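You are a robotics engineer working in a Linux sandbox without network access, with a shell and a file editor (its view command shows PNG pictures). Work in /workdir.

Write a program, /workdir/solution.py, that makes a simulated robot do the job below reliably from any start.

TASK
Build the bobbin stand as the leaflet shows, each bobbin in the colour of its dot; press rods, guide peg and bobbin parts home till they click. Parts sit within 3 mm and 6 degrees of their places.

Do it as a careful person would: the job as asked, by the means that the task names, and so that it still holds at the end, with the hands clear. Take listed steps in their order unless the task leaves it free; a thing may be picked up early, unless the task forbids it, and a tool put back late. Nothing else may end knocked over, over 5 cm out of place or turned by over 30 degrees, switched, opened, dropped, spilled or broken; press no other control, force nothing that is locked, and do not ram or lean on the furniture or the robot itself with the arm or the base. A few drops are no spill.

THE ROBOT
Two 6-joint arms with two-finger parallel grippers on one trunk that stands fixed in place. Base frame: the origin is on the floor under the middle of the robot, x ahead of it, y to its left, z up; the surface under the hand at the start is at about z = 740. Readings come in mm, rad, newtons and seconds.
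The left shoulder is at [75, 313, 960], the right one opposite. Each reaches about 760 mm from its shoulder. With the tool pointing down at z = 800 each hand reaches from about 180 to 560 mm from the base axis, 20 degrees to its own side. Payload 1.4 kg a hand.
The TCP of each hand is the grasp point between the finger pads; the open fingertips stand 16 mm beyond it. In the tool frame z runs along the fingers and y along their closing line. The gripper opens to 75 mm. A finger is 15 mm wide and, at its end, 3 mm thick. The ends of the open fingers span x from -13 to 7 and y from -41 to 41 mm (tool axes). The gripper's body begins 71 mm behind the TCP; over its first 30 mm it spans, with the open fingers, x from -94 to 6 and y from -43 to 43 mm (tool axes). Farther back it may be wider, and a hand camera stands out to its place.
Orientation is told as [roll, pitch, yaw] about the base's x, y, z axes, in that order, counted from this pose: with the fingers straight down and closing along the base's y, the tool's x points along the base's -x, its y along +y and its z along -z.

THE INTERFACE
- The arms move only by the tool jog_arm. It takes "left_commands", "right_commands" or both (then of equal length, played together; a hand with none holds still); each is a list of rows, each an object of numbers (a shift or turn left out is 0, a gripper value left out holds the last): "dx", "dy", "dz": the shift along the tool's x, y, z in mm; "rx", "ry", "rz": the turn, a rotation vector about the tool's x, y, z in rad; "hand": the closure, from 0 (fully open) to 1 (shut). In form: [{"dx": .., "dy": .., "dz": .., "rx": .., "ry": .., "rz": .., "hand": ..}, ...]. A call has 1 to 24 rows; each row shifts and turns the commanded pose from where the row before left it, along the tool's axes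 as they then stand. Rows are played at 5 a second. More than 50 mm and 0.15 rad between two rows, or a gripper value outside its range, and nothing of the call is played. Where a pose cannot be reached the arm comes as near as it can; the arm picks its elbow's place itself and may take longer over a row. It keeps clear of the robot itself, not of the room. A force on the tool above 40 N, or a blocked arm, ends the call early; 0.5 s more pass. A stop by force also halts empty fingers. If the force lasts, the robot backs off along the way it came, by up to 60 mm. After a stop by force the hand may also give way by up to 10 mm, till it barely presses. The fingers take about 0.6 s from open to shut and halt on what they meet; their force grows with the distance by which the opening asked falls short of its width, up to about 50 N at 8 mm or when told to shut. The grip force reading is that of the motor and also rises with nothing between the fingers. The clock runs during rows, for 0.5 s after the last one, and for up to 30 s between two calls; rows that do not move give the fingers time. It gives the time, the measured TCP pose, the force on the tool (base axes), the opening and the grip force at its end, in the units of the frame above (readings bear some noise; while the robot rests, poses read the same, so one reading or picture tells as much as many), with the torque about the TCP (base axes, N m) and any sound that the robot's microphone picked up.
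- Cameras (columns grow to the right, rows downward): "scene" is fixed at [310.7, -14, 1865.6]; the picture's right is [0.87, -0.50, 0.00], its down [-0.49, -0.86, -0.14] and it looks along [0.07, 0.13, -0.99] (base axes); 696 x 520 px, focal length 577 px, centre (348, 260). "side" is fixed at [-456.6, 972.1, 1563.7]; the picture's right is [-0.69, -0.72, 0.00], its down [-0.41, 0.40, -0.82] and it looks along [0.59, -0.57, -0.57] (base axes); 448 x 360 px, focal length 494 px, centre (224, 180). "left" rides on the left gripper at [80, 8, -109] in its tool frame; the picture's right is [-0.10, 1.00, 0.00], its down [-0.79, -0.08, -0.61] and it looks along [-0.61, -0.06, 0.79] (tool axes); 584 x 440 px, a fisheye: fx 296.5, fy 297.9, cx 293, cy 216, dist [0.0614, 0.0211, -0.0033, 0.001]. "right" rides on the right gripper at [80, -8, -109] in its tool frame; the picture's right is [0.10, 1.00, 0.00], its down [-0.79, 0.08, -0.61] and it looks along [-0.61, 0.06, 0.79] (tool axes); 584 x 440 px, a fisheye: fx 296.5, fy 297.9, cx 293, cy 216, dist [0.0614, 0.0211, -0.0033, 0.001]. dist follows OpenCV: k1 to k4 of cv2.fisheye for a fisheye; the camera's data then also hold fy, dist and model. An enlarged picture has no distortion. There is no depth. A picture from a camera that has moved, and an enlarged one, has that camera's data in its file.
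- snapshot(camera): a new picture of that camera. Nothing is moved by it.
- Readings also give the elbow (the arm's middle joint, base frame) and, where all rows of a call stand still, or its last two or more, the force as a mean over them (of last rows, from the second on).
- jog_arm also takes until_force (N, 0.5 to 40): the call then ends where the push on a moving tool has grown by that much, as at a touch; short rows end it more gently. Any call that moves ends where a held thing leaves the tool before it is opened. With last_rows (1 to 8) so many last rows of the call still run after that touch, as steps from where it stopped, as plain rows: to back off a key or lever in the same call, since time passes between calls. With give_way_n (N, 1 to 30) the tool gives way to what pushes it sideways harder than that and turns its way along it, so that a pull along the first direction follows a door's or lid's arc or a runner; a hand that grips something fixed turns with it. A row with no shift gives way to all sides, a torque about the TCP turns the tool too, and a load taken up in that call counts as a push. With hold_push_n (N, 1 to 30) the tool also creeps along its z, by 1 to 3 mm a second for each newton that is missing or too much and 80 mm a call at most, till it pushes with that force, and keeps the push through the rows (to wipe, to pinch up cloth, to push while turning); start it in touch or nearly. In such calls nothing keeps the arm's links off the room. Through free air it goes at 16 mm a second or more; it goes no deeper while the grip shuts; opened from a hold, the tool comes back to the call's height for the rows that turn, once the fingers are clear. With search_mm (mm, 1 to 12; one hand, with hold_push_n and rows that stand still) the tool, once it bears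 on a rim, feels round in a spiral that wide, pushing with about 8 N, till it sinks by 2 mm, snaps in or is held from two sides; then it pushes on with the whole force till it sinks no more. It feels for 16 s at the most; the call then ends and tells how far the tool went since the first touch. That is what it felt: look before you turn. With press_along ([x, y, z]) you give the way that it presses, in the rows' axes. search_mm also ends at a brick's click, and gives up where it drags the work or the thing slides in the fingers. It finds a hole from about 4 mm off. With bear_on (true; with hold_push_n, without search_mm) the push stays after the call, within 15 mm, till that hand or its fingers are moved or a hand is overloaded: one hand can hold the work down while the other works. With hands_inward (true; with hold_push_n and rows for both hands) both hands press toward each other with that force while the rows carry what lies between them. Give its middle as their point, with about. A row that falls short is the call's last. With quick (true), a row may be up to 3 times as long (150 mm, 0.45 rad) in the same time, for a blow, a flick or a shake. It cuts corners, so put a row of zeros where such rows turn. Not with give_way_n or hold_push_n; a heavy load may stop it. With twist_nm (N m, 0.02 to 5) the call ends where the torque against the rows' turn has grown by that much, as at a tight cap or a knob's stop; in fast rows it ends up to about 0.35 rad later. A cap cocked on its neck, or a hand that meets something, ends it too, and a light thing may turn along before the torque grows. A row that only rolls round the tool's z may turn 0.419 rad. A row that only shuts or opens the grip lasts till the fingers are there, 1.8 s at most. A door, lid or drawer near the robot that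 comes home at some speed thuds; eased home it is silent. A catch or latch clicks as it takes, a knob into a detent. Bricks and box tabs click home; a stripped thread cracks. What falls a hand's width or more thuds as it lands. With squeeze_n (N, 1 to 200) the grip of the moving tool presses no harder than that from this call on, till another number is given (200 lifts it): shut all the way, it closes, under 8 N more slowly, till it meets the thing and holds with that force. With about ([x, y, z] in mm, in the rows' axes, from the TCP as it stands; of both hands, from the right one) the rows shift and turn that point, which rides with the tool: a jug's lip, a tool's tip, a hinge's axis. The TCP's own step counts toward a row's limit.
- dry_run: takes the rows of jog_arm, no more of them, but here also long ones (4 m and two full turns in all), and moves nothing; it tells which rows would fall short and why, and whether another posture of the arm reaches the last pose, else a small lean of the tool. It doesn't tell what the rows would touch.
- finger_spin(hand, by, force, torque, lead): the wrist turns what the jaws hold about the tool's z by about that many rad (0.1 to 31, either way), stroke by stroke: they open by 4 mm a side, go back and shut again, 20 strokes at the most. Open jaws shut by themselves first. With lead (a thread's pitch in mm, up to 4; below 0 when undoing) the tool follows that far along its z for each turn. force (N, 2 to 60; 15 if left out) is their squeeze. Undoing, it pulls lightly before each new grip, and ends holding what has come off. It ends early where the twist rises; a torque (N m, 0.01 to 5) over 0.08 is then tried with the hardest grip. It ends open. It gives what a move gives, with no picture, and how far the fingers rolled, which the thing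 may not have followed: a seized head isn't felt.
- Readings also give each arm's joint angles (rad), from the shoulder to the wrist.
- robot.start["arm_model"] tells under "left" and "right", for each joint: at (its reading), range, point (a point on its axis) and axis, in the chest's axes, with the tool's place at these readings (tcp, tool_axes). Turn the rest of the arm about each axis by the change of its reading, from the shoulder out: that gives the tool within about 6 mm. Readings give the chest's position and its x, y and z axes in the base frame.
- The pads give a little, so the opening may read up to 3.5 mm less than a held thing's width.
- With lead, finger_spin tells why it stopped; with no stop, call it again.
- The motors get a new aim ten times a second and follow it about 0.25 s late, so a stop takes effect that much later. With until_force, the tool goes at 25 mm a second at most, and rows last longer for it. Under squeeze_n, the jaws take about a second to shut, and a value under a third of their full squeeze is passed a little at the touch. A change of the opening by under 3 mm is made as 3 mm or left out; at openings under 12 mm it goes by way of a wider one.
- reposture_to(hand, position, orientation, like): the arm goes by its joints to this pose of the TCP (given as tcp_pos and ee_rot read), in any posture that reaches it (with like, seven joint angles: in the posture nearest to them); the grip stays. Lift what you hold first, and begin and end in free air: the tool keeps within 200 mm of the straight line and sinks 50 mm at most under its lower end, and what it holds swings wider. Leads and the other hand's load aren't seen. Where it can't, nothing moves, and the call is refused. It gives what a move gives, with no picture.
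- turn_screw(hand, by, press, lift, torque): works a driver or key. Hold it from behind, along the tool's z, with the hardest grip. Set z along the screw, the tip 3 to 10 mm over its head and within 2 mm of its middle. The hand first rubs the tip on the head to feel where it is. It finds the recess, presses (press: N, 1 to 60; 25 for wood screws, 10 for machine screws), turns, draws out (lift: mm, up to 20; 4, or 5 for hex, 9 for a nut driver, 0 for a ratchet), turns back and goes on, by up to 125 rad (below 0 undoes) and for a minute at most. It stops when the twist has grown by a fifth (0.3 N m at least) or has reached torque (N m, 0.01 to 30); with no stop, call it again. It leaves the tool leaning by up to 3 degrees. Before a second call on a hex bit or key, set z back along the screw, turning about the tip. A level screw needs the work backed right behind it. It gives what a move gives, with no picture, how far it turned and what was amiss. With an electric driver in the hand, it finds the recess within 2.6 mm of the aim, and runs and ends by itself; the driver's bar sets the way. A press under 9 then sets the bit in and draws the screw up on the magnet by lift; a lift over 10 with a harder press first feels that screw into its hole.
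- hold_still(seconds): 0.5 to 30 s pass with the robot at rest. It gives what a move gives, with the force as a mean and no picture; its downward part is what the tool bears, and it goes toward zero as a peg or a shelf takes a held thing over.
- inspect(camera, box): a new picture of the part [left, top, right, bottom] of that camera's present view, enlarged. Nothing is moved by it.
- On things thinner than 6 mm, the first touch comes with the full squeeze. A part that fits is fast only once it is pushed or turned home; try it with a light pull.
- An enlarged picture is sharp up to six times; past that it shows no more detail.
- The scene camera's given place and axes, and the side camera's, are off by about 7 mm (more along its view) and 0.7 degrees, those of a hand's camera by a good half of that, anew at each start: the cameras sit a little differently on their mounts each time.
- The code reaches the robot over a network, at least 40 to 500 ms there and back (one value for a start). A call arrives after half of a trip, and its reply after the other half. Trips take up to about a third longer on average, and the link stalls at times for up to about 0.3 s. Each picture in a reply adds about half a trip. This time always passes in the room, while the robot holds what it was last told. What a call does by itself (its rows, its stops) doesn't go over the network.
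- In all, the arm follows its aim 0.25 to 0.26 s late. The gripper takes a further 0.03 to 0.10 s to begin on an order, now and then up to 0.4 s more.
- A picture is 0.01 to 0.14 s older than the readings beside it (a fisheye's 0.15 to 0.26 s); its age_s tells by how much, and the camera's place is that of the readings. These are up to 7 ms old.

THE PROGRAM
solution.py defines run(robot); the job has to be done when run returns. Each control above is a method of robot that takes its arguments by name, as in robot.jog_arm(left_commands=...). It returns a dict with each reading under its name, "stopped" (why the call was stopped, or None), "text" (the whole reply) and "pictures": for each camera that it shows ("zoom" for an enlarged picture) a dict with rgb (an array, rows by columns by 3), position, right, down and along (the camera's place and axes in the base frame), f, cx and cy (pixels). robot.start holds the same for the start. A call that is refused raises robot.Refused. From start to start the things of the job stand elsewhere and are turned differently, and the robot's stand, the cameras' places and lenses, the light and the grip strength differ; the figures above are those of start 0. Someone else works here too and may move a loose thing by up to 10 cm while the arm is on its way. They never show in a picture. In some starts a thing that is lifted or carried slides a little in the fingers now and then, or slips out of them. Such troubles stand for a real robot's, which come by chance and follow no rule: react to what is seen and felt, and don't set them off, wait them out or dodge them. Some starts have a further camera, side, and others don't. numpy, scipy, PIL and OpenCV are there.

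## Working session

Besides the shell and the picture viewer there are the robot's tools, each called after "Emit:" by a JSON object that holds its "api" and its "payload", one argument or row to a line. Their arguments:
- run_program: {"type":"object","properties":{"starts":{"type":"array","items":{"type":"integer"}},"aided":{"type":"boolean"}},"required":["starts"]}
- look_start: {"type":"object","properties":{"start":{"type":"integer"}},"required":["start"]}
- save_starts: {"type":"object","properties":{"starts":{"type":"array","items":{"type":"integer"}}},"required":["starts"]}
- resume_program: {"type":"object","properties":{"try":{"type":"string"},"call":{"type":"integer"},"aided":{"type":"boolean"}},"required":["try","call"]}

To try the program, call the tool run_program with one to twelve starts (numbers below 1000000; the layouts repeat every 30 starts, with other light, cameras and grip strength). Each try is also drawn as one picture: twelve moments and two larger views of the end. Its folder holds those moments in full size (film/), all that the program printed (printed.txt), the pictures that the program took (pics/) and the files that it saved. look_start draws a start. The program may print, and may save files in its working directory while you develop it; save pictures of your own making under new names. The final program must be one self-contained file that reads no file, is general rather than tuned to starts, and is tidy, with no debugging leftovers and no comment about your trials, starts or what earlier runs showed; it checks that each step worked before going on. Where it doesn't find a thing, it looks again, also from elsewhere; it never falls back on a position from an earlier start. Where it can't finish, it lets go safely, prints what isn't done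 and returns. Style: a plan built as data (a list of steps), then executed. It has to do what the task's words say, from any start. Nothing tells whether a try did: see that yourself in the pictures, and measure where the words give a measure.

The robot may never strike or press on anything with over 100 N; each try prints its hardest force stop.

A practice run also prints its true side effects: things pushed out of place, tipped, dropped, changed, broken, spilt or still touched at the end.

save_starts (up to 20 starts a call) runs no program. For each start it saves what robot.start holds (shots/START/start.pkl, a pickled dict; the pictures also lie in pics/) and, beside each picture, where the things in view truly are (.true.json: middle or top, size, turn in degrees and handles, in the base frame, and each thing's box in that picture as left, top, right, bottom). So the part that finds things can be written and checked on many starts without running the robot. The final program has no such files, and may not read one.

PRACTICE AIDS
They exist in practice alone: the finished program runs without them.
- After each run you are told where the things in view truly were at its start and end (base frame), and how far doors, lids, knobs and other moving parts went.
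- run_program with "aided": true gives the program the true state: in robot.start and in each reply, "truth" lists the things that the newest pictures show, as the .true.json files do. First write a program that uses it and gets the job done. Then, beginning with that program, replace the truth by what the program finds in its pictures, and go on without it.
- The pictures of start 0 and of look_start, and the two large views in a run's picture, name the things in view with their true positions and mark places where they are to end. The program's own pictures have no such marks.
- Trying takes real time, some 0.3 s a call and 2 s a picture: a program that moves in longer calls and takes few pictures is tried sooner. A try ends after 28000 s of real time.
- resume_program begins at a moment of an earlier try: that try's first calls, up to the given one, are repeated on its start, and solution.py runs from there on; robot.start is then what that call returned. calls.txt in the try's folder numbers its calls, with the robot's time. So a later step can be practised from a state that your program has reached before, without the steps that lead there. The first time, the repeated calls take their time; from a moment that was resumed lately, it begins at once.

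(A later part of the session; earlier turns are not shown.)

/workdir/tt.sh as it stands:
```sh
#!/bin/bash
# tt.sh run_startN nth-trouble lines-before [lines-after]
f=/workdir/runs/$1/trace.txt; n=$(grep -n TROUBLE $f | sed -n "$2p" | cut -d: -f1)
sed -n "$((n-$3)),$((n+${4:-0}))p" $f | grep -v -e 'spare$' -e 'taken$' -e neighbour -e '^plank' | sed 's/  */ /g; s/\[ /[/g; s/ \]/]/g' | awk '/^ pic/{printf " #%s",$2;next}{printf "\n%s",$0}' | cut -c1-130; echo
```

Emit:
{"api": "run_program", "payload": {
  "starts": [150,152,154,157,159,160,161,162,164,165,166,169]
}}

```text
start 150: the program ran to its end; ended at 1471 s after 983 calls; force stops 0; side effects: none; picture: runs/048_start150/film.png
truly, at the start (base frame, mm): bobbin stand plank middle [374.0, 146.0, 755.0], turned -52.0 degrees; orange bobbin whorl middle [218.0, 581.0, 760.0], turned -97.0 degrees; teal bobbin whorl middle [452.0, 364.0, 760.0], turned 131.0 degrees; purple bobbin whorl middle [293.0, 523.0, 760.0], turned 179.0 degrees; beech top rail middle [327.0, -198.0, 756.0], turned -79.0 degrees; white guide peg middle [246.0, -190.0, 755.0], turned -118.0 degrees; steel bobbin rod middle [452.0, -105.0, 820.0], turned -93.0 degrees; orange bobbin core middle [209.0, -136.0, 763.0], turned -130.0 degrees; orange bobbin end middle [374.0, 482.0, 761.0], turned -168.0 degrees; steel bobbin rod middle [450.0, -155.0, 820.0], turned -93.0 degrees; teal bobbin core middle [395.0, -145.0, 763.0], turned -146.0 degrees; teal bobbin end middle [418.0, 582.0, 761.0], turned -177.0 degrees; steel bobbin rod middle [447.0, -205.0, 820.0], turned -93.0 degrees; purple bobbin core middle [235.0, -80.0, 763.0], turned -91.0 degrees; purple bobbin end middle [343.0, 375.0, 761.0],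 turned -180.0 degrees; bobbin end tray middle [349.0, 482.0, 748.0], turned -97.0 degrees
truly, at the end (base frame, mm): bobbin stand plank middle [373.0, 145.0, 755.0], turned -52.0 degrees; orange bobbin whorl middle [332.0, 225.0, 784.0], turned 70.0 degrees; teal bobbin whorl middle [385.0, 155.0, 784.0], turned -83.0 degrees; purple bobbin whorl middle [441.0, 86.0, 784.0], turned -1.0 degrees; beech top rail middle [386.0, 154.0, 898.0], turned -52.0 degrees; white guide peg middle [369.0, 86.0, 787.0], turned -100.0 degrees; steel bobbin rod middle [440.0, 86.0, 826.0], turned -73.0 degrees; orange bobbin core middle [332.0, 225.0, 823.0], turned -63.0 degrees; orange bobbin end middle [332.0, 225.0, 863.0], turned 111.0 degrees; steel bobbin rod middle [386.0, 155.0, 826.0], turned -52.0 degrees; teal bobbin core middle [385.0, 155.0, 823.0], turned -61.0 degrees; teal bobbin end middle [385.0, 155.0, 863.0], turned 123.0 degrees; steel bobbin rod middle [332.0, 225.0, 826.0], turned -51.0 degrees; purple bobbin core middle [441.0, 86.0, 823.0], turned -136.0 degrees; purple bobbin end middle [441.0, 86.0, 863.0], turned 138.0 degrees; bobbin core tray middle [328.0, -179.0, 755.0], turned -93.0 degrees
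seated guide peg True 236
seated rod True 312
seated rod True 367
seated rod True 449
seated purple whorl False 518
seated teal whorl False 591
seated orange whorl False 659
seated orange core True 773
seated teal core True 882
seated purple core True 1034
seated purple end True 1127
seated teal end True 1248
Trying again: the orange end is not where it was.
seated orange end True 1394
seated rail False 1460
The bobbin stand is built.

start 152: the program ran to its end; ended at 1433 s after 982 calls; force stops 0; side effects: none; picture: runs/048_start152/film.png
truly, at the start (base frame, mm): bobbin stand plank middle [440.0, 106.0, 755.0], turned 113.0 degrees; orange bobbin whorl middle [258.0, 510.0, 760.0], turned -171.0 degrees; teal bobbin whorl middle [496.0, 384.0, 760.0], turned -89.0 degrees; purple bobbin whorl middle [408.0, 543.0, 760.0], turned -91.0 degrees; beech top rail middle [397.0, -233.0, 756.0], turned 86.0 degrees; white guide peg middle [423.0, -88.0, 761.0], turned -111.0 degrees; steel bobbin rod middle [509.0, -136.0, 820.0], turned -91.0 degrees; orange bobbin core middle [313.0, -162.0, 763.0], turned -31.0 degrees; orange bobbin end middle [259.0, 353.0, 761.0], turned -67.0 degrees; steel bobbin rod middle [508.0, -186.0, 820.0], turned -91.0 degrees; teal bobbin core middle [263.0, -258.0, 763.0], turned -121.0 degrees; teal bobbin end middle [407.0, 450.0, 761.0], turned -32.0 degrees; steel bobbin rod middle [507.0, -236.0, 820.0], turned -91.0 degrees; purple bobbin core middle [270.0, -130.0, 763.0], turned 5.0 degrees; purple bobbin end middle [406.0, 344.0, 761.0], turned -78.0 degrees; bobbin core tray middle [387.0, -214.0, 755.0], turned -91.0 degrees
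truly, at the end (base frame, mm): bobbin stand plank middle [438.0, 106.0, 755.0], turned 111.0 degrees; orange bobbin whorl middle [455.0, 18.0, 784.0], turned 49.0 degrees; teal bobbin whorl middle [423.0, 100.0, 784.0], turned 47.0 degrees; purple bobbin whorl middle [390.0, 182.0, 784.0], turned 170.0 degrees; beech top rail middle [424.0, 99.0, 898.0], turned 112.0 degrees; white guide peg middle [459.0, 161.0, 787.0], turned 115.0 degrees; steel bobbin rod middle [455.0, 18.0, 826.0], turned -68.0 degrees; orange bobbin core middle [455.0, 18.0, 823.0], turned -160.0 degrees; orange bobbin end middle [455.0, 18.0, 863.0], turned -165.0 degrees; steel bobbin rod middle [391.0, 182.0, 826.0], turned -49.0 degrees; teal bobbin core middle [423.0, 100.0, 823.0], turned 163.0 degrees; teal bobbin end middle [423.0, 100.0, 863.0], turned -21.0 degrees; steel bobbin rod middle [423.0, 100.0, 826.0], turned -50.0 degrees; purple bobbin core middle [390.0, 182.0, 823.0], turned 92.0 degrees; purple bobbin end middle [390.0, 182.0, 863.0], turned -93.0 degrees; bobbin core tray middle [387.0, -214.0, 755.0], turned -91.0 degrees
seated guide peg True 297
seated rod True 364
seated rod True 442
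seated rod True 514
seated orange whorl False 580
seated teal whorl False 653
seated purple whorl False 727
seated purple core True 861
seated teal core True 974
seated orange core True 1062
seated orange end True 1160
seated teal end True 1252
seated purple end True 1349
seated rail False 1421
The bobbin stand is built.

start 154: the program ran to its end; ended at 1828 s after 975 calls; force stops 0; side effects: none; picture: runs/048_start154/film.png
truly, at the start (base frame, mm): bobbin stand plank middle [472.0, 69.0, 755.0], turned -16.0 degrees; orange bobbin whorl middle [331.0, 435.0, 760.0], turned -88.0 degrees; teal bobbin whorl middle [569.0, 392.0, 760.0], turned 95.0 degrees; purple bobbin whorl middle [445.0, 463.0, 760.0], turned -172.0 degrees; beech top rail middle [461.0, -299.0, 756.0], turned -90.0 degrees; white guide peg middle [324.0, -236.0, 755.0], turned -53.0 degrees; steel bobbin rod middle [556.0, -219.0, 820.0], turned -90.0 degrees; orange bobbin core middle [405.0, -291.0, 763.0], turned -24.0 degrees; orange bobbin end middle [289.0, 331.0, 761.0], turned -167.0 degrees; steel bobbin rod middle [556.0, -269.0, 820.0], turned -90.0 degrees; teal bobbin core middle [342.0, -399.0, 763.0], turned 88.0 degrees; teal bobbin end middle [536.0, 478.0, 761.0], turned -85.0 degrees; steel bobbin rod middle [556.0, -319.0, 820.0], turned -90.0 degrees; purple bobbin core middle [512.0, -264.0, 762.0], turned -40.0 degrees; purple bobbin end middle [399.0, 348.0, 761.0], turned -79.0 degrees; bobbin end tray middle [438.0, 394.0, 748.0], turned -88.0 degrees
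truly, at the end (base frame, mm): bobbin stand plank middle [472.0, 69.0, 755.0], turned -16.0 degrees; orange bobbin whorl middle [392.0, 109.0, 784.0], turned 159.0 degrees; teal bobbin whorl middle [476.0, 84.0, 784.0], turned 6.0 degrees; purple bobbin whorl middle [560.0, 60.0, 784.0], turned 102.0 degrees; beech top rail middle [476.0, 84.0, 898.0], turned -16.0 degrees; white guide peg middle [503.0, 18.0, 787.0], turned -155.0 degrees; steel bobbin rod middle [392.0, 109.0, 826.0], turned -46.0 degrees; orange bobbin core middle [392.0, 109.0, 823.0], turned 1.0 degrees; orange bobbin end middle [392.0, 109.0, 863.0], turned 97.0 degrees; steel bobbin rod middle [476.0, 84.0, 826.0], turned -56.0 degrees; teal bobbin core middle [476.0, 84.0, 823.0], turned -131.0 degrees; teal bobbin end middle [476.0, 84.0, 863.0], turned -136.0 degrees; steel bobbin rod middle [561.0, 60.0, 826.0], turned -86.0 degrees; purple bobbin core middle [560.0, 60.0, 823.0], turned -112.0 degrees; purple bobbin end middle [560.0, 60.0, 863.0], turned -115.0 degrees; bobbin core tray middle [436.0, -299.0, 755.0], turned -90.0 degrees
seated guide peg True 331
seated rod True 449
seated rod True 523
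seated rod True 608
seated purple whorl False 700
seated teal whorl False 790
seated orange whorl False 880
seated purple core True 1042
seated teal core True 1204
seated orange core True 1339
seated purple end True 1470
seated teal end True 1592
seated orange end True 1716
seated rail False 1808
The bobbin stand is built.

start 157: the program ran to its end; ended at 2112 s after 1107 calls; force stops 0; side effects: none; picture: runs/048_start157/film.png
truly, at the start (base frame, mm): bobbin stand plank middle [437.0, 82.0, 755.0], turned 147.0 degrees; orange bobbin whorl middle [314.0, 472.0, 760.0], turned 152.0 degrees; teal bobbin whorl middle [525.0, 298.0, 760.0], turned -66.0 degrees; purple bobbin whorl middle [441.0, 436.0, 760.0], turned -4.0 degrees; beech top rail middle [473.0, -306.0, 756.0], turned -83.0 degrees; white guide peg middle [597.0, -193.0, 762.0], turned 167.0 degrees; steel bobbin rod middle [558.0, -216.0, 820.0], turned -83.0 degrees; orange bobbin core middle [321.0, -355.0, 763.0], turned 21.0 degrees; orange bobbin end middle [304.0, 313.0, 761.0], turned 169.0 degrees; steel bobbin rod middle [564.0, -265.0, 820.0], turned -83.0 degrees; teal bobbin core middle [519.0, -302.0, 763.0], turned -172.0 degrees; teal bobbin end middle [574.0, 452.0, 761.0], turned -15.0 degrees; steel bobbin rod middle [570.0, -315.0, 820.0], turned -83.0 degrees; purple bobbin core middle [340.0, -295.0, 763.0], turned -161.0 degrees; purple bobbin end middle [395.0, 317.0, 761.0], turned -146.0 degrees; bobbin end tray middle [453.0, 378.0, 748.0], turned -88.0 degrees
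truly, at the end (base frame, mm): bobbin stand plank middle [436.0, 81.0, 755.0], turned 146.0 degrees; orange bobbin whorl middle [500.0, 19.0, 784.0], turned 72.0 degrees; teal bobbin whorl middle [427.0, 68.0, 784.0], turned -112.0 degrees; purple bobbin whorl middle [354.0, 117.0, 784.0], turned -87.0 degrees; beech top rail middle [428.0, 67.0, 898.0], turned -33.0 degrees; white guide peg middle [422.0, 139.0, 787.0], turned 169.0 degrees; steel bobbin rod middle [500.0, 19.0, 826.0], turned -54.0 degrees; orange bobbin core middle [500.0, 19.0, 823.0], turned -152.0 degrees; orange bobbin end middle [500.0, 19.0, 863.0], turned 113.0 degrees; steel bobbin rod middle [354.0, 117.0, 826.0], turned -127.0 degrees; teal bobbin core middle [427.0, 68.0, 823.0], turned 157.0 degrees; teal bobbin end middle [427.0, 68.0, 863.0], turned -28.0 degrees; steel bobbin rod middle [427.0, 68.0, 826.0], turned -63.0 degrees; purple bobbin core middle [354.0, 117.0, 823.0], turned 95.0 degrees; purple bobbin end middle [354.0, 117.0, 863.0], turned 180.0 degrees; bobbin end tray middle [453.0, 378.0, 748.0], turned -88.0 degrees
Trying again: the guide peg lies otherwise than it seemed.
Trying again: the grip on the guide peg is 0 mm wide.
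Trying again: the guide peg lies otherwise than it seemed.
Trying again: the grip on the guide peg is 0 mm wide.
seated guide peg True 541
seated rod True 627
Trying again: a move was stopped: stopped in row 10 (right hand): the held thing left the tool; the commanded pose is now the measured one.
seated rod True 806
Trying again: something is in the way of the left hand.
seated rod True 984
seated orange whorl False 1061
seated teal whorl False 1144
seated purple whorl False 1219
seated orange core True 1359
seated teal core True 1473
seated purple core True 1613
seated orange end True 1743
seated teal end True 1863
seated purple end True 1977
Trying again: there is no room to press the rail.
seated rail False 2102
The bobbin stand is built.

start 159: the program ran to its end; ended at 2392 s after 1393 calls; force stops 0; side effects: none; picture: runs/048_start159/film.png
truly, at the start (base frame, mm): bobbin stand plank middle [423.0, -10.0, 755.0], turned -3.0 degrees; orange bobbin whorl middle [253.0, 467.0, 760.0], turned 85.0 degrees; teal bobbin whorl middle [420.0, 311.0, 760.0], turned 4.0 degrees; purple bobbin whorl middle [355.0, 409.0, 760.0], turned 122.0 degrees; beech top rail middle [404.0, -280.0, 756.0], turned -86.0 degrees; white guide peg middle [321.0, -188.0, 755.0], turned -62.0 degrees; steel bobbin rod middle [493.0, -193.0, 820.0], turned -86.0 degrees; orange bobbin core middle [235.0, -264.0, 763.0], turned 5.0 degrees; orange bobbin end middle [266.0, 293.0, 761.0], turned 88.0 degrees; steel bobbin rod middle [497.0, -243.0, 820.0], turned -86.0 degrees; teal bobbin core middle [279.0, -378.0, 763.0], turned -22.0 degrees; teal bobbin end middle [522.0, 410.0, 761.0], turned -115.0 degrees; steel bobbin rod middle [501.0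, -293.0, 820.0], turned -86.0 degrees; purple bobbin core middle [313.0, -239.0, 762.0], turned -177.0 degrees; purple bobbin end middle [233.0, 373.0, 761.0], turned 82.0 degrees; bobbin core tray middle [379.0, -282.0, 755.0], turned -86.0 degrees
truly, at the end (base frame, mm): bobbin stand plank middle [422.0, -10.0, 755.0], turned -3.0 degrees; orange bobbin whorl middle [335.0, 10.0, 784.0], turned -94.0 degrees; teal bobbin whorl middle [423.0, 6.0, 784.0], turned -82.0 degrees; purple bobbin whorl middle [510.0, 2.0, 784.0], turned -2.0 degrees; beech top rail middle [473.0, -273.0, 756.0], turned -84.0 degrees; white guide peg middle [464.0, -52.0, 787.0], turned 171.0 degrees; steel bobbin rod middle [511.0, 1.0, 826.0], turned -53.0 degrees; orange bobbin core middle [335.0, 10.0, 823.0], turned -90.0 degrees; orange bobbin end middle [335.0, 10.0, 863.0], turned 97.0 degrees; steel bobbin rod middle [423.0, 6.0, 826.0], turned -53.0 degrees; teal bobbin core middle [423.0, 6.0, 823.0], turned 99.0 degrees; teal bobbin end middle [423.0, 6.0, 863.0], turned -167.0 degrees; steel bobbin rod middle [335.0, 10.0, 826.0], turned -33.0 degrees; purple bobbin core middle [510.0, 2.0, 823.0], turned -138.0 degrees; purple bobbin end middle [510.0, 2.0, 863.0], turned -44.0 degrees; bobbin core tray middle [380.0, -282.0, 755.0], turned -86.0 degrees
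seated guide peg True 283
seated rod True 358
seated rod True 416
seated rod True 492
seated purple whorl False 557
seated teal whorl False 624
seated orange whorl False 696
Trying again: the rail is not where it was.
seated purple core True 821
seated teal core True 969
seated orange core True 1050
seated purple end True 1178
seated teal end True 1276
seated orange end True 1368
Trying again: there is no way to take the rail.
Trying again: something is in the way of the right hand.
Trying again: something is in the way of the right hand.
Trying again: something is in the way of the right hand.
Trying again: something is in the way of the right hand.
Trying again: something is in the way of the right hand.
Trying again: there is no way to take the rail.
Trying again: something is in the way of the right hand.
Trying again: something is in the way of the right hand.
Trying again: there is no way to take the rail.
Trying again: something is in the way of the right hand.
Trying again: there is no way to take the rail.
Trying again: something is in the way of the right hand.
Trying again: something is in the way of the right hand.
Giving up: too many attempts have failed.
Not done: the rail is not fitted.

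start 160: the program ran to its end; ended at 1619 s after 1088 calls; force stops 0; side effects: none; picture: runs/048_start160/film.png
truly, at the start (base frame, mm): bobbin stand plank middle [392.0, 65.0, 755.0], turned -22.0 degrees; orange bobbin whorl middle [272.0, 415.0, 760.0], turned -55.0 degrees; teal bobbin whorl middle [490.0, 298.0, 760.0], turned 101.0 degrees; purple bobbin whorl middle [414.0, 405.0, 760.0], turned -22.0 degrees; beech top rail middle [419.0, -263.0, 756.0], turned -93.0 degrees; white guide peg middle [565.0, -437.0, 749.0], turned 90.0 degrees; steel bobbin rod middle [518.0, -188.0, 820.0], turned -93.0 degrees; orange bobbin core middle [295.0, -260.0, 763.0], turned -33.0 degrees; orange bobbin end middle [247.0, 273.0, 761.0], turned 77.0 degrees; steel bobbin rod middle [515.0, -238.0, 820.0], turned -93.0 degrees; teal bobbin core middle [236.0, -347.0, 781.0], turned -45.0 degrees; teal bobbin end middle [544.0, 413.0, 761.0], turned 98.0 degrees; steel bobbin rod middle [512.0, -288.0, 820.0], turned -93.0 degrees; purple bobbin core middle [341.0, -171.0, 763.0], turned -90.0 degrees; purple bobbin end middle [397.0, 290.0, 762.0], turned -90.0 degrees; bobbin end tray middle [397.0, 350.0, 748.0], turned -90.0 degrees
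truly, at the end (base frame, mm): bobbin stand plank middle [391.0, 65.0, 755.0], turned -21.0 degrees; orange bobbin whorl middle [315.0, 112.0, 784.0], turned -20.0 degrees; teal bobbin whorl middle [397.0, 80.0, 784.0], turned -135.0 degrees; purple bobbin whorl middle [479.0, 48.0, 784.0], turned -34.0 degrees; beech top rail middle [397.0, 81.0, 898.0], turned -21.0 degrees; white guide peg middle [418.0, 12.0, 787.0], turned -113.0 degrees; steel bobbin rod middle [397.0, 80.0, 826.0], turned -51.0 degrees; orange bobbin core middle [315.0, 112.0, 823.0], turned -66.0 degrees; orange bobbin end middle [315.0, 112.0, 863.0], turned 118.0 degrees; steel bobbin rod middle [479.0, 48.0, 826.0], turned -62.0 degrees; teal bobbin core middle [397.0, 80.0, 823.0], turned -40.0 degrees; teal bobbin end middle [397.0, 80.0, 863.0], turned 45.0 degrees; steel bobbin rod middle [315.0, 112.0, 826.0], turned -32.0 degrees; purple bobbin core middle [479.0, 48.0, 823.0], turned -37.0 degrees; purple bobbin end middle [479.0, 48.0, 863.0], turned -122.0 degrees; bobbin end tray middle [397.0, 350.0, 748.0], turned -90.0 degrees
Trying again: a move was stopped: stopped in row 5 (right hand): the held thing left the tool; the commanded pose is now the measured one.
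seated guide peg True 304
seated rod True 410
seated rod True 471
seated rod True 549
Trying again: a move was stopped: stopped in row 7 (left hand): the held thing left the tool; the commanded pose is now the measured one.
seated purple whorl False 684
Trying again: the teal whorl is not where it was.
seated teal whorl False 798
seated orange whorl False 864
seated purple core True 950
seated teal core True 1094
Trying again: a move was stopped: stopped in row 5 (right hand): the held thing left the tool; the commanded pose is now the measured one.
seated orange core True 1235
seated purple end True 1342
seated teal end True 1463
seated orange end True 1546
seated rail False 1609
The bobbin stand is built.

start 161: the program ran to its end; ended at 1564 s after 971 calls; force stops 0; side effects: none; picture: runs/048_start161/film.png
truly, at the start (base frame, mm): bobbin stand plank middle [512.0, 140.0, 755.0], turned 17.0 degrees; orange bobbin whorl middle [401.0, 493.0, 760.0], turned 156.0 degrees; teal bobbin whorl middle [583.0, 391.0, 760.0], turned -96.0 degrees; purple bobbin whorl middle [504.0, 493.0, 760.0], turned 152.0 degrees; beech top rail middle [486.0, -172.0, 756.0], turned -91.0 degrees; white guide peg middle [437.0, -221.0, 755.0], turned 126.0 degrees; steel bobbin rod middle [582.0, -93.0, 820.0], turned -91.0 degrees; orange bobbin core middle [320.0, -209.0, 762.0], turned 20.0 degrees; orange bobbin end middle [351.0, 360.0, 761.0], turned -57.0 degrees; steel bobbin rod middle [582.0, -143.0, 820.0], turned -91.0 degrees; teal bobbin core middle [375.0, -207.0, 762.0], turned -42.0 degrees; teal bobbin end middle [373.0, 590.0, 761.0], turned -23.0 degrees; steel bobbin rod middle [581.0, -193.0, 820.0], turned -91.0 degrees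; purple bobbin core middle [438.0, -128.0, 763.0], turned 18.0 degrees; purple bobbin end middle [647.0, 498.0, 761.0], turned -179.0 degrees; bobbin core tray middle [461.0, -171.0, 755.0], turned -91.0 degrees
truly, at the end (base frame, mm): bobbin stand plank middle [512.0, 140.0, 755.0], turned 17.0 degrees; orange bobbin whorl middle [423.0, 130.0, 784.0], turned 138.0 degrees; teal bobbin whorl middle [506.0, 156.0, 784.0], turned -139.0 degrees; purple bobbin whorl middle [590.0, 182.0, 784.0], turned 88.0 degrees; beech top rail middle [507.0, 156.0, 898.0], turned 17.0 degrees; white guide peg middle [565.0, 115.0, 787.0], turned -175.0 degrees; steel bobbin rod middle [507.0, 156.0, 826.0], turned -74.0 degrees; orange bobbin core middle [423.0, 130.0, 823.0], turned -174.0 degrees; orange bobbin end middle [423.0, 130.0, 863.0], turned -89.0 degrees; steel bobbin rod middle [591.0, 182.0, 826.0], turned -64.0 degrees; teal bobbin core middle [506.0, 156.0, 823.0], turned -3.0 degrees; teal bobbin end middle [506.0, 156.0, 863.0], turned -88.0 degrees; steel bobbin rod middle [423.0, 130.0, 826.0], turned -54.0 degrees; purple bobbin core middle [590.0, 182.0, 823.0], turned 177.0 degrees; purple bobbin end middle [590.0, 182.0, 863.0], turned 173.0 degrees; bobbin core tray middle [460.0, -171.0, 755.0], turned -91.0 degrees
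seated guide peg True 290
seated rod True 359
seated rod True 424
seated rod True 547
seated purple whorl False 619
seated teal whorl False 708
seated orange whorl False 787
seated purple core True 897
seated teal core True 1037
seated orange core True 1151
seated purple end True 1251
seated teal end True 1360
seated orange end True 1463
seated rail False 1550
The bobbin stand is built.

start 162: the program ran to its end; ended at 1388 s after 966 calls; force stops 0; side effects: none; picture: runs/048_start162/film.png
truly, at the start (base frame, mm): bobbin stand plank middle [388.0, 120.0, 755.0], turned 142.0 degrees; orange bobbin whorl middle [236.0, 488.0, 760.0], turned 155.0 degrees; teal bobbin whorl middle [483.0, 341.0, 760.0], turned -105.0 degrees; purple bobbin whorl middle [396.0, 446.0, 760.0], turned 165.0 degrees; beech top rail middle [417.0, -239.0, 756.0], turned -84.0 degrees; white guide peg middle [301.0, -138.0, 758.0], turned -42.0 degrees; steel bobbin rod middle [504.0, -149.0, 820.0], turned -84.0 degrees; orange bobbin core middle [342.0, -182.0, 763.0], turned -45.0 degrees; orange bobbin end middle [220.0, 351.0, 761.0], turned 70.0 degrees; steel bobbin rod middle [509.0, -199.0, 820.0], turned -84.0 degrees; teal bobbin core middle [353.0, -246.0, 763.0], turned 43.0 degrees; teal bobbin end middle [481.0, 460.0, 762.0], turned -91.0 degrees; steel bobbin rod middle [514.0, -249.0, 820.0], turned -84.0 degrees; purple bobbin core middle [271.0, -311.0, 763.0], turned -7.0 degrees; purple bobbin end middle [347.0, 302.0, 761.0], turned -2.0 degrees; bobbin core tray middle [393.0, -241.0, 755.0], turned -84.0 degrees
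truly, at the end (base frame, mm): bobbin stand plank middle [386.0, 117.0, 755.0], turned 142.0 degrees; orange bobbin whorl middle [447.0, 51.0, 784.0], turned -73.0 degrees; teal bobbin whorl middle [376.0, 104.0, 784.0], turned -103.0 degrees; purple bobbin whorl middle [307.0, 158.0, 784.0], turned -33.0 degrees; beech top rail middle [376.0, 105.0, 898.0], turned -38.0 degrees; white guide peg middle [376.0, 175.0, 787.0], turned -159.0 degrees; steel bobbin rod middle [307.0, 158.0, 826.0], turned -29.0 degrees; orange bobbin core middle [447.0, 51.0, 823.0], turned -72.0 degrees; orange bobbin end middle [447.0, 51.0, 863.0], turned 12.0 degrees; steel bobbin rod middle [377.0, 104.0, 826.0], turned -47.0 degrees; teal bobbin core middle [376.0, 104.0, 823.0], turned 167.0 degrees; teal bobbin end middle [376.0, 104.0, 863.0], turned -109.0 degrees; steel bobbin rod middle [447.0, 51.0, 826.0], turned -47.0 degrees; purple bobbin core middle [307.0, 158.0, 823.0], turned -119.0 degrees; purple bobbin end middle [307.0, 158.0, 863.0], turned -24.0 degrees; bobbin core tray middle [392.0, -241.0, 755.0], turned -84.0 degrees
Trying again: the guide peg is not to be seen in the fingers.
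seated guide peg True 262
seated rod True 343
seated rod True 419
seated rod True 502
seated orange whorl False 570
seated teal whorl False 630
seated purple whorl False 702
Trying again: the rail is not where it was.
seated orange core True 831
seated purple core True 922
seated teal core True 1020
seated orange end True 1146
seated teal end True 1227
seated purple end True 1314
seated rail False 1377
The bobbin stand is built.

start 164: the program ran to its end; ended at 1728 s after 1078 calls; force stops 0; side effects: none; picture: runs/048_start164/film.png
truly, at the start (base frame, mm): bobbin stand plank middle [407.0, 135.0, 755.0], turned -24.0 degrees; orange bobbin whorl middle [294.0, 503.0, 760.0], turned -76.0 degrees; teal bobbin whorl middle [533.0, 454.0, 760.0], turned -130.0 degrees; purple bobbin whorl middle [282.0, 341.0, 760.0], turned -36.0 degrees; beech top rail middle [417.0, -215.0, 756.0], turned -95.0 degrees; white guide peg middle [334.0, -122.0, 755.0], turned -151.0 degrees; steel bobbin rod middle [519.0, -144.0, 820.0], turned -95.0 degrees; orange bobbin core middle [327.0, -186.0, 763.0], turned 168.0 degrees; orange bobbin end middle [271.0, 588.0, 756.0], turned 0.0 degrees; steel bobbin rod middle [514.0, -194.0, 820.0], turned -95.0 degrees; teal bobbin core middle [361.0, -263.0, 763.0], turned 156.0 degrees; teal bobbin end middle [463.0, 560.0, 761.0], turned 33.0 degrees; steel bobbin rod middle [510.0, -244.0, 820.0], turned -95.0 degrees; purple bobbin core middle [270.0, -143.0, 763.0], turned 33.0 degrees; purple bobbin end middle [422.0, 421.0, 761.0], turned -123.0 degrees; bobbin end tray middle [388.0, 452.0, 748.0], turned -85.0 degrees
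truly, at the end (base frame, mm): bobbin stand plank middle [407.0, 135.0, 755.0], turned -24.0 degrees; orange bobbin whorl middle [333.0, 185.0, 784.0], turned -26.0 degrees; teal bobbin whorl middle [414.0, 149.0, 784.0], turned -178.0 degrees; purple bobbin whorl middle [493.0, 113.0, 784.0], turned -67.0 degrees; beech top rail middle [413.0, 149.0, 898.0], turned -24.0 degrees; white guide peg middle [431.0, 80.0, 787.0], turned -125.0 degrees; steel bobbin rod middle [413.0, 149.0, 826.0], turned -94.0 degrees; orange bobbin core middle [333.0, 185.0, 823.0], turned 162.0 degrees; orange bobbin end middle [333.0, 185.0, 863.0], turned -104.0 degrees; steel bobbin rod middle [333.0, 185.0, 826.0], turned -112.0 degrees; teal bobbin core middle [414.0, 149.0, 823.0], turned -119.0 degrees; teal bobbin end middle [414.0, 149.0, 863.0], turned -33.0 degrees; steel bobbin rod middle [494.0, 113.0, 826.0], turned -55.0 degrees; purple bobbin core middle [493.0, 113.0, 823.0], turned -174.0 degrees; purple bobbin end middle [493.0, 113.0, 863.0], turned -170.0 degrees; bobbin core tray middle [392.0, -213.0, 755.0], turned -95.0 degrees
seated guide peg True 268
seated rod True 382
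Trying again: a move was stopped: stopped in row 13 (right hand): the held thing left the tool; the commanded pose is now the measured one.
Trying again: the purple core is not where it was.
seated rod True 576
Trying again: something is in the way of the left hand.
seated rod True 725
seated purple whorl False 804
seated teal whorl False 871
seated orange whorl False 944
seated purple core True 1075
seated teal core True 1180
seated orange core True 1274
seated purple end True 1410
seated teal end True 1548
seated orange end True 1640
seated rail False 1717
The bobbin stand is built.

start 165: the program ran to its end; ended at 1522 s after 1023 calls; force stops 0; side effects: none; picture: runs/048_start165/film.png
truly, at the start (base frame, mm): bobbin stand plank middle [481.0, 59.0, 755.0], turned -38.0 degrees; orange bobbin whorl middle [349.0, 433.0, 760.0], turned -117.0 degrees; teal bobbin whorl middle [626.0, 375.0, 760.0], turned 150.0 degrees; purple bobbin whorl middle [472.0, 385.0, 760.0], turned -86.0 degrees; beech top rail middle [514.0, -310.0, 756.0], turned -84.0 degrees; white guide peg middle [573.0, -340.0, 755.0], turned 47.0 degrees; steel bobbin rod middle [600.0, -221.0, 820.0], turned -84.0 degrees; orange bobbin core middle [363.0, -236.0, 763.0], turned 5.0 degrees; orange bobbin end middle [344.0, 327.0, 761.0], turned -180.0 degrees; steel bobbin rod middle [605.0, -271.0, 820.0], turned -84.0 degrees; teal bobbin core middle [557.0, -251.0, 763.0], turned 153.0 degrees; teal bobbin end middle [582.0, 487.0, 761.0], turned -6.0 degrees; steel bobbin rod middle [610.0, -321.0, 820.0], turned -84.0 degrees; purple bobbin core middle [381.0, -413.0, 762.0], turned -7.0 degrees; purple bobbin end middle [480.0, 291.0, 761.0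], turned -107.0 degrees; bobbin end tray middle [482.0, 375.0, 748.0], turned -89.0 degrees
truly, at the end (base frame, mm): bobbin stand plank middle [480.0, 57.0, 755.0], turned -37.0 degrees; orange bobbin whorl middle [419.0, 123.0, 784.0], turned 148.0 degrees; teal bobbin whorl middle [489.0, 70.0, 784.0], turned 159.0 degrees; purple bobbin whorl middle [560.0, 18.0, 784.0], turned -117.0 degrees; beech top rail middle [490.0, 70.0, 898.0], turned -37.0 degrees; white guide peg middle [491.0, -1.0, 787.0], turned -127.0 degrees; steel bobbin rod middle [419.0, 123.0, 826.0], turned -28.0 degrees; orange bobbin core middle [419.0, 123.0, 823.0], turned 9.0 degrees; orange bobbin end middle [419.0, 123.0, 863.0], turned -176.0 degrees; steel bobbin rod middle [489.0, 70.0, 826.0], turned -55.0 degrees; teal bobbin core middle [489.0, 70.0, 823.0], turned -148.0 degrees; teal bobbin end middle [489.0, 70.0, 863.0], turned -52.0 degrees; steel bobbin rod middle [560.0, 17.0, 826.0], turned -57.0 degrees; purple bobbin core middle [560.0, 18.0, 823.0], turned 109.0 degrees; purple bobbin end middle [560.0, 18.0, 863.0], turned -158.0 degrees; bobbin core tray middle [489.0, -313.0, 755.0], turned -84.0 degrees
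seated guide peg True 278
seated rod True 385
seated rod True 452
seated rod True 531
seated purple whorl False 597
seated teal whorl False 671
seated orange whorl False 742
seated purple core True 883
seated teal core True 1013
seated orange core True 1124
seated purple end True 1224
seated teal end True 1317
seated orange end True 1406
seated rail False 1510
The bobbin stand is built.

start 166: the program ran to its end; ended at 1683 s after 1028 calls; force stops 0; side effects: none; picture: runs/048_start166/film.png
truly, at the start (base frame, mm): bobbin stand plank middle [430.0, 83.0, 755.0], turned -17.0 degrees; orange bobbin whorl middle [278.0, 522.0, 760.0], turned 159.0 degrees; teal bobbin whorl middle [525.0, 336.0, 760.0], turned 171.0 degrees; purple bobbin whorl middle [414.0, 519.0, 760.0], turned 147.0 degrees; beech top rail middle [427.0, -212.0, 756.0], turned -90.0 degrees; white guide peg middle [553.0, -309.0, 758.0], turned -161.0 degrees; steel bobbin rod middle [521.0, -131.0, 820.0], turned -90.0 degrees; orange bobbin core middle [284.0, -262.0, 763.0], turned -11.0 degrees; orange bobbin end middle [309.0, 421.0, 761.0], turned -75.0 degrees; steel bobbin rod middle [522.0, -181.0, 820.0], turned -90.0 degrees; teal bobbin core middle [476.0, -220.0, 762.0], turned -46.0 degrees; teal bobbin end middle [544.0, 500.0, 761.0], turned 94.0 degrees; steel bobbin rod middle [522.0, -231.0, 820.0], turned -90.0 degrees; purple bobbin core middle [381.0, -219.0, 763.0], turned 155.0 degrees; purple bobbin end middle [387.0, 359.0, 761.0], turned 69.0 degrees; bobbin end tray middle [403.0, 441.0, 748.0], turned -100.0 degrees
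truly, at the end (base frame, mm): bobbin stand plank middle [429.0, 83.0, 755.0], turned -17.0 degrees; orange bobbin whorl middle [349.0, 124.0, 784.0], turned -11.0 degrees; teal bobbin whorl middle [434.0, 98.0, 784.0], turned -17.0 degrees; purple bobbin whorl middle [517.0, 74.0, 784.0], turned 124.0 degrees; beech top rail middle [433.0, 99.0, 898.0], turned -17.0 degrees; white guide peg middle [459.0, 32.0, 787.0], turned -146.0 degrees; steel bobbin rod middle [518.0, 73.0, 826.0], turned -77.0 degrees; orange bobbin core middle [349.0, 124.0, 823.0], turned 77.0 degrees; orange bobbin end middle [349.0, 124.0, 863.0], turned -108.0 degrees; steel bobbin rod middle [433.0, 99.0, 826.0], turned -46.0 degrees; teal bobbin core middle [434.0, 98.0, 823.0], turned -74.0 degrees; teal bobbin end middle [434.0, 98.0, 863.0], turned 102.0 degrees; steel bobbin rod middle [349.0, 124.0, 826.0], turned -38.0 degrees; purple bobbin core middle [517.0, 74.0, 823.0], turned -144.0 degrees; purple bobbin end middle [517.0, 74.0, 863.0], turned 38.0 degrees; bobbin core tray middle [402.0, -212.0, 755.0], turned -90.0 degrees
seated guide peg True 294
seated rod True 390
seated rod True 482
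seated rod True 574
seated purple whorl False 638
seated teal whorl False 707
seated orange whorl False 781
seated purple core True 912
seated teal core True 1013
Trying again: a move was stopped: stopped in row 11 (right hand): the held thing left the tool; the commanded pose is now the measured one.
seated orange core True 1176
seated purple end True 1296
Trying again: the teal end is not where it was.
seated teal end True 1467
seated orange end True 1574
seated rail False 1670
The bobbin stand is built.

start 169: the program ran to its end; ended at 3636 s after 1527 calls; force stops 0; side effects: kate rod on the floor; picture: runs/048_start169/film.png
truly, at the start (base frame, mm): bobbin stand plank middle [530.0, 104.0, 755.0], turned -73.0 degrees; orange bobbin whorl middle [324.0, 495.0, 760.0], turned 99.0 degrees; teal bobbin whorl middle [585.0, 360.0, 760.0], turned 35.0 degrees; purple bobbin whorl middle [469.0, 517.0, 760.0], turned -133.0 degrees; beech top rail middle [525.0, -245.0, 756.0], turned -106.0 degrees; white guide peg middle [368.0, -276.0, 755.0], turned 76.0 degrees; steel bobbin rod middle [638.0, -194.0, 820.0], turned -106.0 degrees; orange bobbin core middle [379.0, -149.0, 763.0], turned -14.0 degrees; orange bobbin end middle [341.0, 346.0, 761.0], turned 154.0 degrees; steel bobbin rod middle [625.0, -242.0, 820.0], turned -106.0 degrees; teal bobbin core middle [445.0, -286.0, 763.0], turned -28.0 degrees; teal bobbin end middle [579.0, 513.0, 761.0], turned -20.0 degrees; steel bobbin rod middle [611.0, -290.0, 820.0], turned -106.0 degrees; purple bobbin core middle [482.0, -133.0, 763.0], turned 41.0 degrees; purple bobbin end middle [464.0, 377.0, 762.0], turned -92.0 degrees; bobbin end tray middle [466.0, 437.0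, 748.0], turned -92.0 degrees
truly, at the end (base frame, mm): bobbin stand plank middle [530.0, 104.0, 755.0], turned -73.0 degrees; orange bobbin whorl middle [324.0, 495.0, 760.0], turned 99.0 degrees; teal bobbin whorl middle [585.0, 360.0, 760.0], turned 35.0 degrees; purple bobbin whorl middle [469.0, 517.0, 760.0], turned -133.0 degrees; beech top rail middle [525.0, -245.0, 756.0], turned -106.0 degrees; white guide peg middle [505.0, 50.0, 787.0], turned -172.0 degrees; steel bobbin rod middle [216.0, 129.0, 4.0], turned 31.0 degrees; orange bobbin core middle [379.0, -149.0, 763.0], turned -14.0 degrees; orange bobbin end middle [341.0, 346.0, 761.0], turned 154.0 degrees; steel bobbin rod middle [518.0, 192.0, 826.0], turned -22.0 degrees; teal bobbin core middle [444.0, -285.0, 763.0], turned -28.0 degrees; teal bobbin end middle [579.0, 513.0, 761.0], turned -20.0 degrees; steel bobbin rod middle [545.0, 109.0, 826.0], turned -53.0 degrees; purple bobbin core middle [481.0, -133.0, 763.0], turned 41.0 degrees; purple bobbin end middle [464.0, 377.0, 762.0], turned -92.0 degrees; bobbin end tray middle [466.0, 437.0, 748.0], turned -92.0 degrees
seated guide peg True 305
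seated rod True 682
seated rod True 958
Trying again: the rod is not to be found.
Trying again: the rod is not to be found.
Trying again: the rod is not to be found.
Trying again: the rod is not to be found.
Trying again: the rod is not to be found.
Trying again: the rod is not to be found.
Trying again: the rod is not to be found.
Trying again: the rod is not to be found.
Trying again: the rod is not to be found.
Trying again: the rod is not to be found.
Trying again: the rod is not to be found.
Trying again: the rod is not to be found.
Trying again: the rod is not to be found.
Trying again: the rod is not to be found.
Giving up: too many attempts have failed.
Not done: the rod is not fitted.
Not done: the orange whorl is not fitted.
Not done: the teal whorl is not fitted.
Not done: the purple whorl is not fitted.
Not done: the orange core is not fitted.
Not done: the teal core is not fitted.
Not done: the purple core is not fitted.
Not done: the orange end is not fitted.
Not done: the teal end is not fitted.
Not done: the purple end is not fitted.
Not done: the rail is not fitted.
```

```bash
cd /workdir
grep -n -E "!!|===|TROUBLE|tray |guess rod|examine|grip" runs/048_start169/trace.txt | grep -v spare | head -40 | cut -c1-190
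```

```text
56:tray 1.19 0.95 488.0 420.0 88.0
116:tray 1.03 0.76 518.0 -256.0 254.0
117:  guess rod 1.0 0.92 [ 655.12 -213.14  820.74] 
118:  guess rod 1.0 0.91 [ 641.56 -260.88  821.34] 
120:  guess rod 1.0 0.86 [ 628.13 -309.36  819.91] 
160:examine guide peg [0.64 0.19 0.1  0.18 0.14 0.26] [-3.01 -0.24  2.99 -0.06  0.78 -0.  ] [ 0.97 -0.25  0.  ]
165:=== guide peg right -0.95 -10 -10 rest 170.7
178:grip 15.2 [0.01 0.1  0.03]
191:=== guide peg left -0.94 -28 62 seat 206.8
208:grip 16.7 [-0.33  0.64  0.7 ]
236:!! 295.6 snap None
243:=== rod right -1.32 55 55 seat 305.3
259:grip 7.1 [ 0.09 -0.5   0.09]
269:!! 349.4 thud None
280:tray 1.1 0.94 520.0 -258.0 254.0
282:  guess rod 1.0 0.85 [ 641.73 -260.75  820.53] 
283:  guess rod 1.0 0.84 [ 628.11 -308.88  822.03] 
288:  guess rod 1.0 0.06 [ 655.99 -212.9   821.99] 
289:  guess rod 1.0 0.05 [ 611.5 -368.9  822.2] 
290:  guess rod 0.53 0.42 [258.13 189.77 811.62] 
294:  guess rod 0.53 0.3 [269.92 190.26 816.57] 
295:  guess rod 0.53 0.27 [257.17 192.03 812.83] 
296:  guess rod 0.53 0.27 [250.87 191.45 818.23] 
297:  guess rod 0.53 0.26 [261.54 189.52 814.71] 
298:  guess rod 0.53 0.25 [272.53 192.3  815.25] 
300:  guess rod 0.53 0.22 [269.01 191.27 815.27] 
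305:examine rod [0.93 0.28 0.59 0.93 0.89 0.93 0.42] [-0.68 -0.83 -0.5  -0.61 -0.1  -0.  ] [-0.  0.  1.]
314:tray 0.99 0.79 520.0 -258.0 254.0
315:  guess rod 1.0 0.88 [ 642.4  -260.63  820.57] 
316:  guess rod 1.0 0.85 [ 626.71 -309.33  821.39] 
322:  guess rod 0.55 0.83 [ 225.02 -265.79  774.31] 
348:examine rod [0.03 0.04 0.04 0.04 0.03 0.04 0.04] [-45.47   0.43   6.64   0.79  18.04  -0.08] [-0.93  0.   -0.36]
363:tray 1.05 0.84 518.0 -256.0 254.0
364:  guess rod 1.0 0.9 [ 642.5  -261.07  821.29] 
365:  guess rod 1.0 0.84 [ 628.64 -309.85  821.79] 
371:  guess rod 1.0 0.13 [ 656.02 -212.61  822.55] 
372:  guess rod 1.0 0.09 [ 611.44 -366.94  821.7 ] 
373:  guess rod 0.63 0.31 [ 191.26 -206.42  814.06] 
374:  guess rod 0.54 0.28 [242.59  21.47 813.7 ] 
375:  guess rod 0.56 0.25 [270.9  -39.7  815.55] 
```

```bash
cd /workdir && awk '/TROUBLE the rail is not where/{f=1} f' runs/048_start159/trace.txt | grep -E "rail|TROUBLE|tray " | grep -v spare | sed -E 's/\[[0-9. ]{60,}\]//' | head -30 | cut -c1-170; ./tt.sh 048_start159 3 14
```

```text
TROUBLE the rail is not where it was
tray 1.09 0.85 368.0 -290.0 274.0
  guess rail 0.94 0.99 [ 463.57 -281.37  755.08] 
  neighbour rail 0.99 125
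  neighbour rail 0.93 99
TROUBLE there is no way to take the rail
tray 1.15 0.84 370.0 -292.0 274.0
  guess rail 0.97 0.89 [ 463.23 -282.18  755.15] 
examine rail  [ 1.81 -1.08  0.27  0.04 -0.01  0.12] [-0.   -0.01  1.  ]
=== rail right -2.69 30 30 seat 1433.3
sharpen rail 1.0 1.0 108 [ 1.02  0.09 -0.07 -0.01  0.18  0.06]
sharpen rail 0.99 0.99 192 [ 0.06  0.3   0.11 -0.01  0.    0.02]
TROUBLE something is in the way of the right hand
tray 1.15 0.82 370.0 -290.0 274.0
  guess rail 0.95 0.93 [ 462.46 -281.03  755.32] 
examine rail  [-0.31 -1.4  -0.28 -0.13 -0.01  0.1 ] [-0. -0.  1.]
=== rail right -3.43 15 15 seat 1517.0
sharpen rail 1.0 1.0 241 [-0.21 -0.01  0.25 -0.01  0.06  0.03]
sharpen rail 1.0 1.0 475 [ 0.62 -0.85 -0.46 -0.    0.05  0.01]
TROUBLE something is in the way of the right hand
tray 1.14 0.84 370.0 -292.0 274.0
  guess rail 0.97 0.89 [ 463.62 -282.02  754.76] 
examine rail  [ 0.83 -1.02  0.4   0.1   0.18 -0.04] [-0. -0.  1.]
=== rail right -3.83 30 30 seat 1589.5
sharpen rail 1.0 0.99 291 [-0.09  0.08  0.02  0.06  0.02  0.06]
sharpen rail 0.97 0.99 537 [ 0.73 -1.03 -0.09 -0.01  0.04  0.15]
TROUBLE something is in the way of the right hand
tray 1.15 0.84 370.0 -290.0 274.0
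  guess rail 0.97 0.9 [ 463.66 -281.77  755.4 ] 
examine rail  [ 0.33 -1.   -0.25  0.07  0.08 -0.05] [-0. -0.  1.]

=== rail right -2.69 30 30 seat 1433.3
 followed [0. 2. -5. 6. 7. -6.]
round 1.0 89 [-1.15 -0.33 -0.49]
sharpen rail 1.0 1.0 108 [1.02 0.09 -0.07 -0.01 0.18 0.06] #115
settle [1.75 -0.84 0.31 0.15 -0.02 0.36] 1.97
sharpen rail 0.99 0.99 192 [0.06 0.3 0.11 -0.01 0. 0.02] #116
settle [2.74 -0.88 14.57 0.36 0.08 1.43] 14.85
settle [3. -1.12 14.77 0.44 -0.13 0.94] 15.12
settle [3.37 -1.61 14.64 0.5 -0.16 0.67] 15.11
settle [4.58 -2.86 13.75 0.94 -0.19 -0.05] 14.77
settle [5.91 -4.22 13. 1.09 -0.2 -0.51] 14.89
settle [6.27 -4.63 12.59 1.21 -0.2 -0.61] 14.81
TROUBLE something is in the way of the right hand
```

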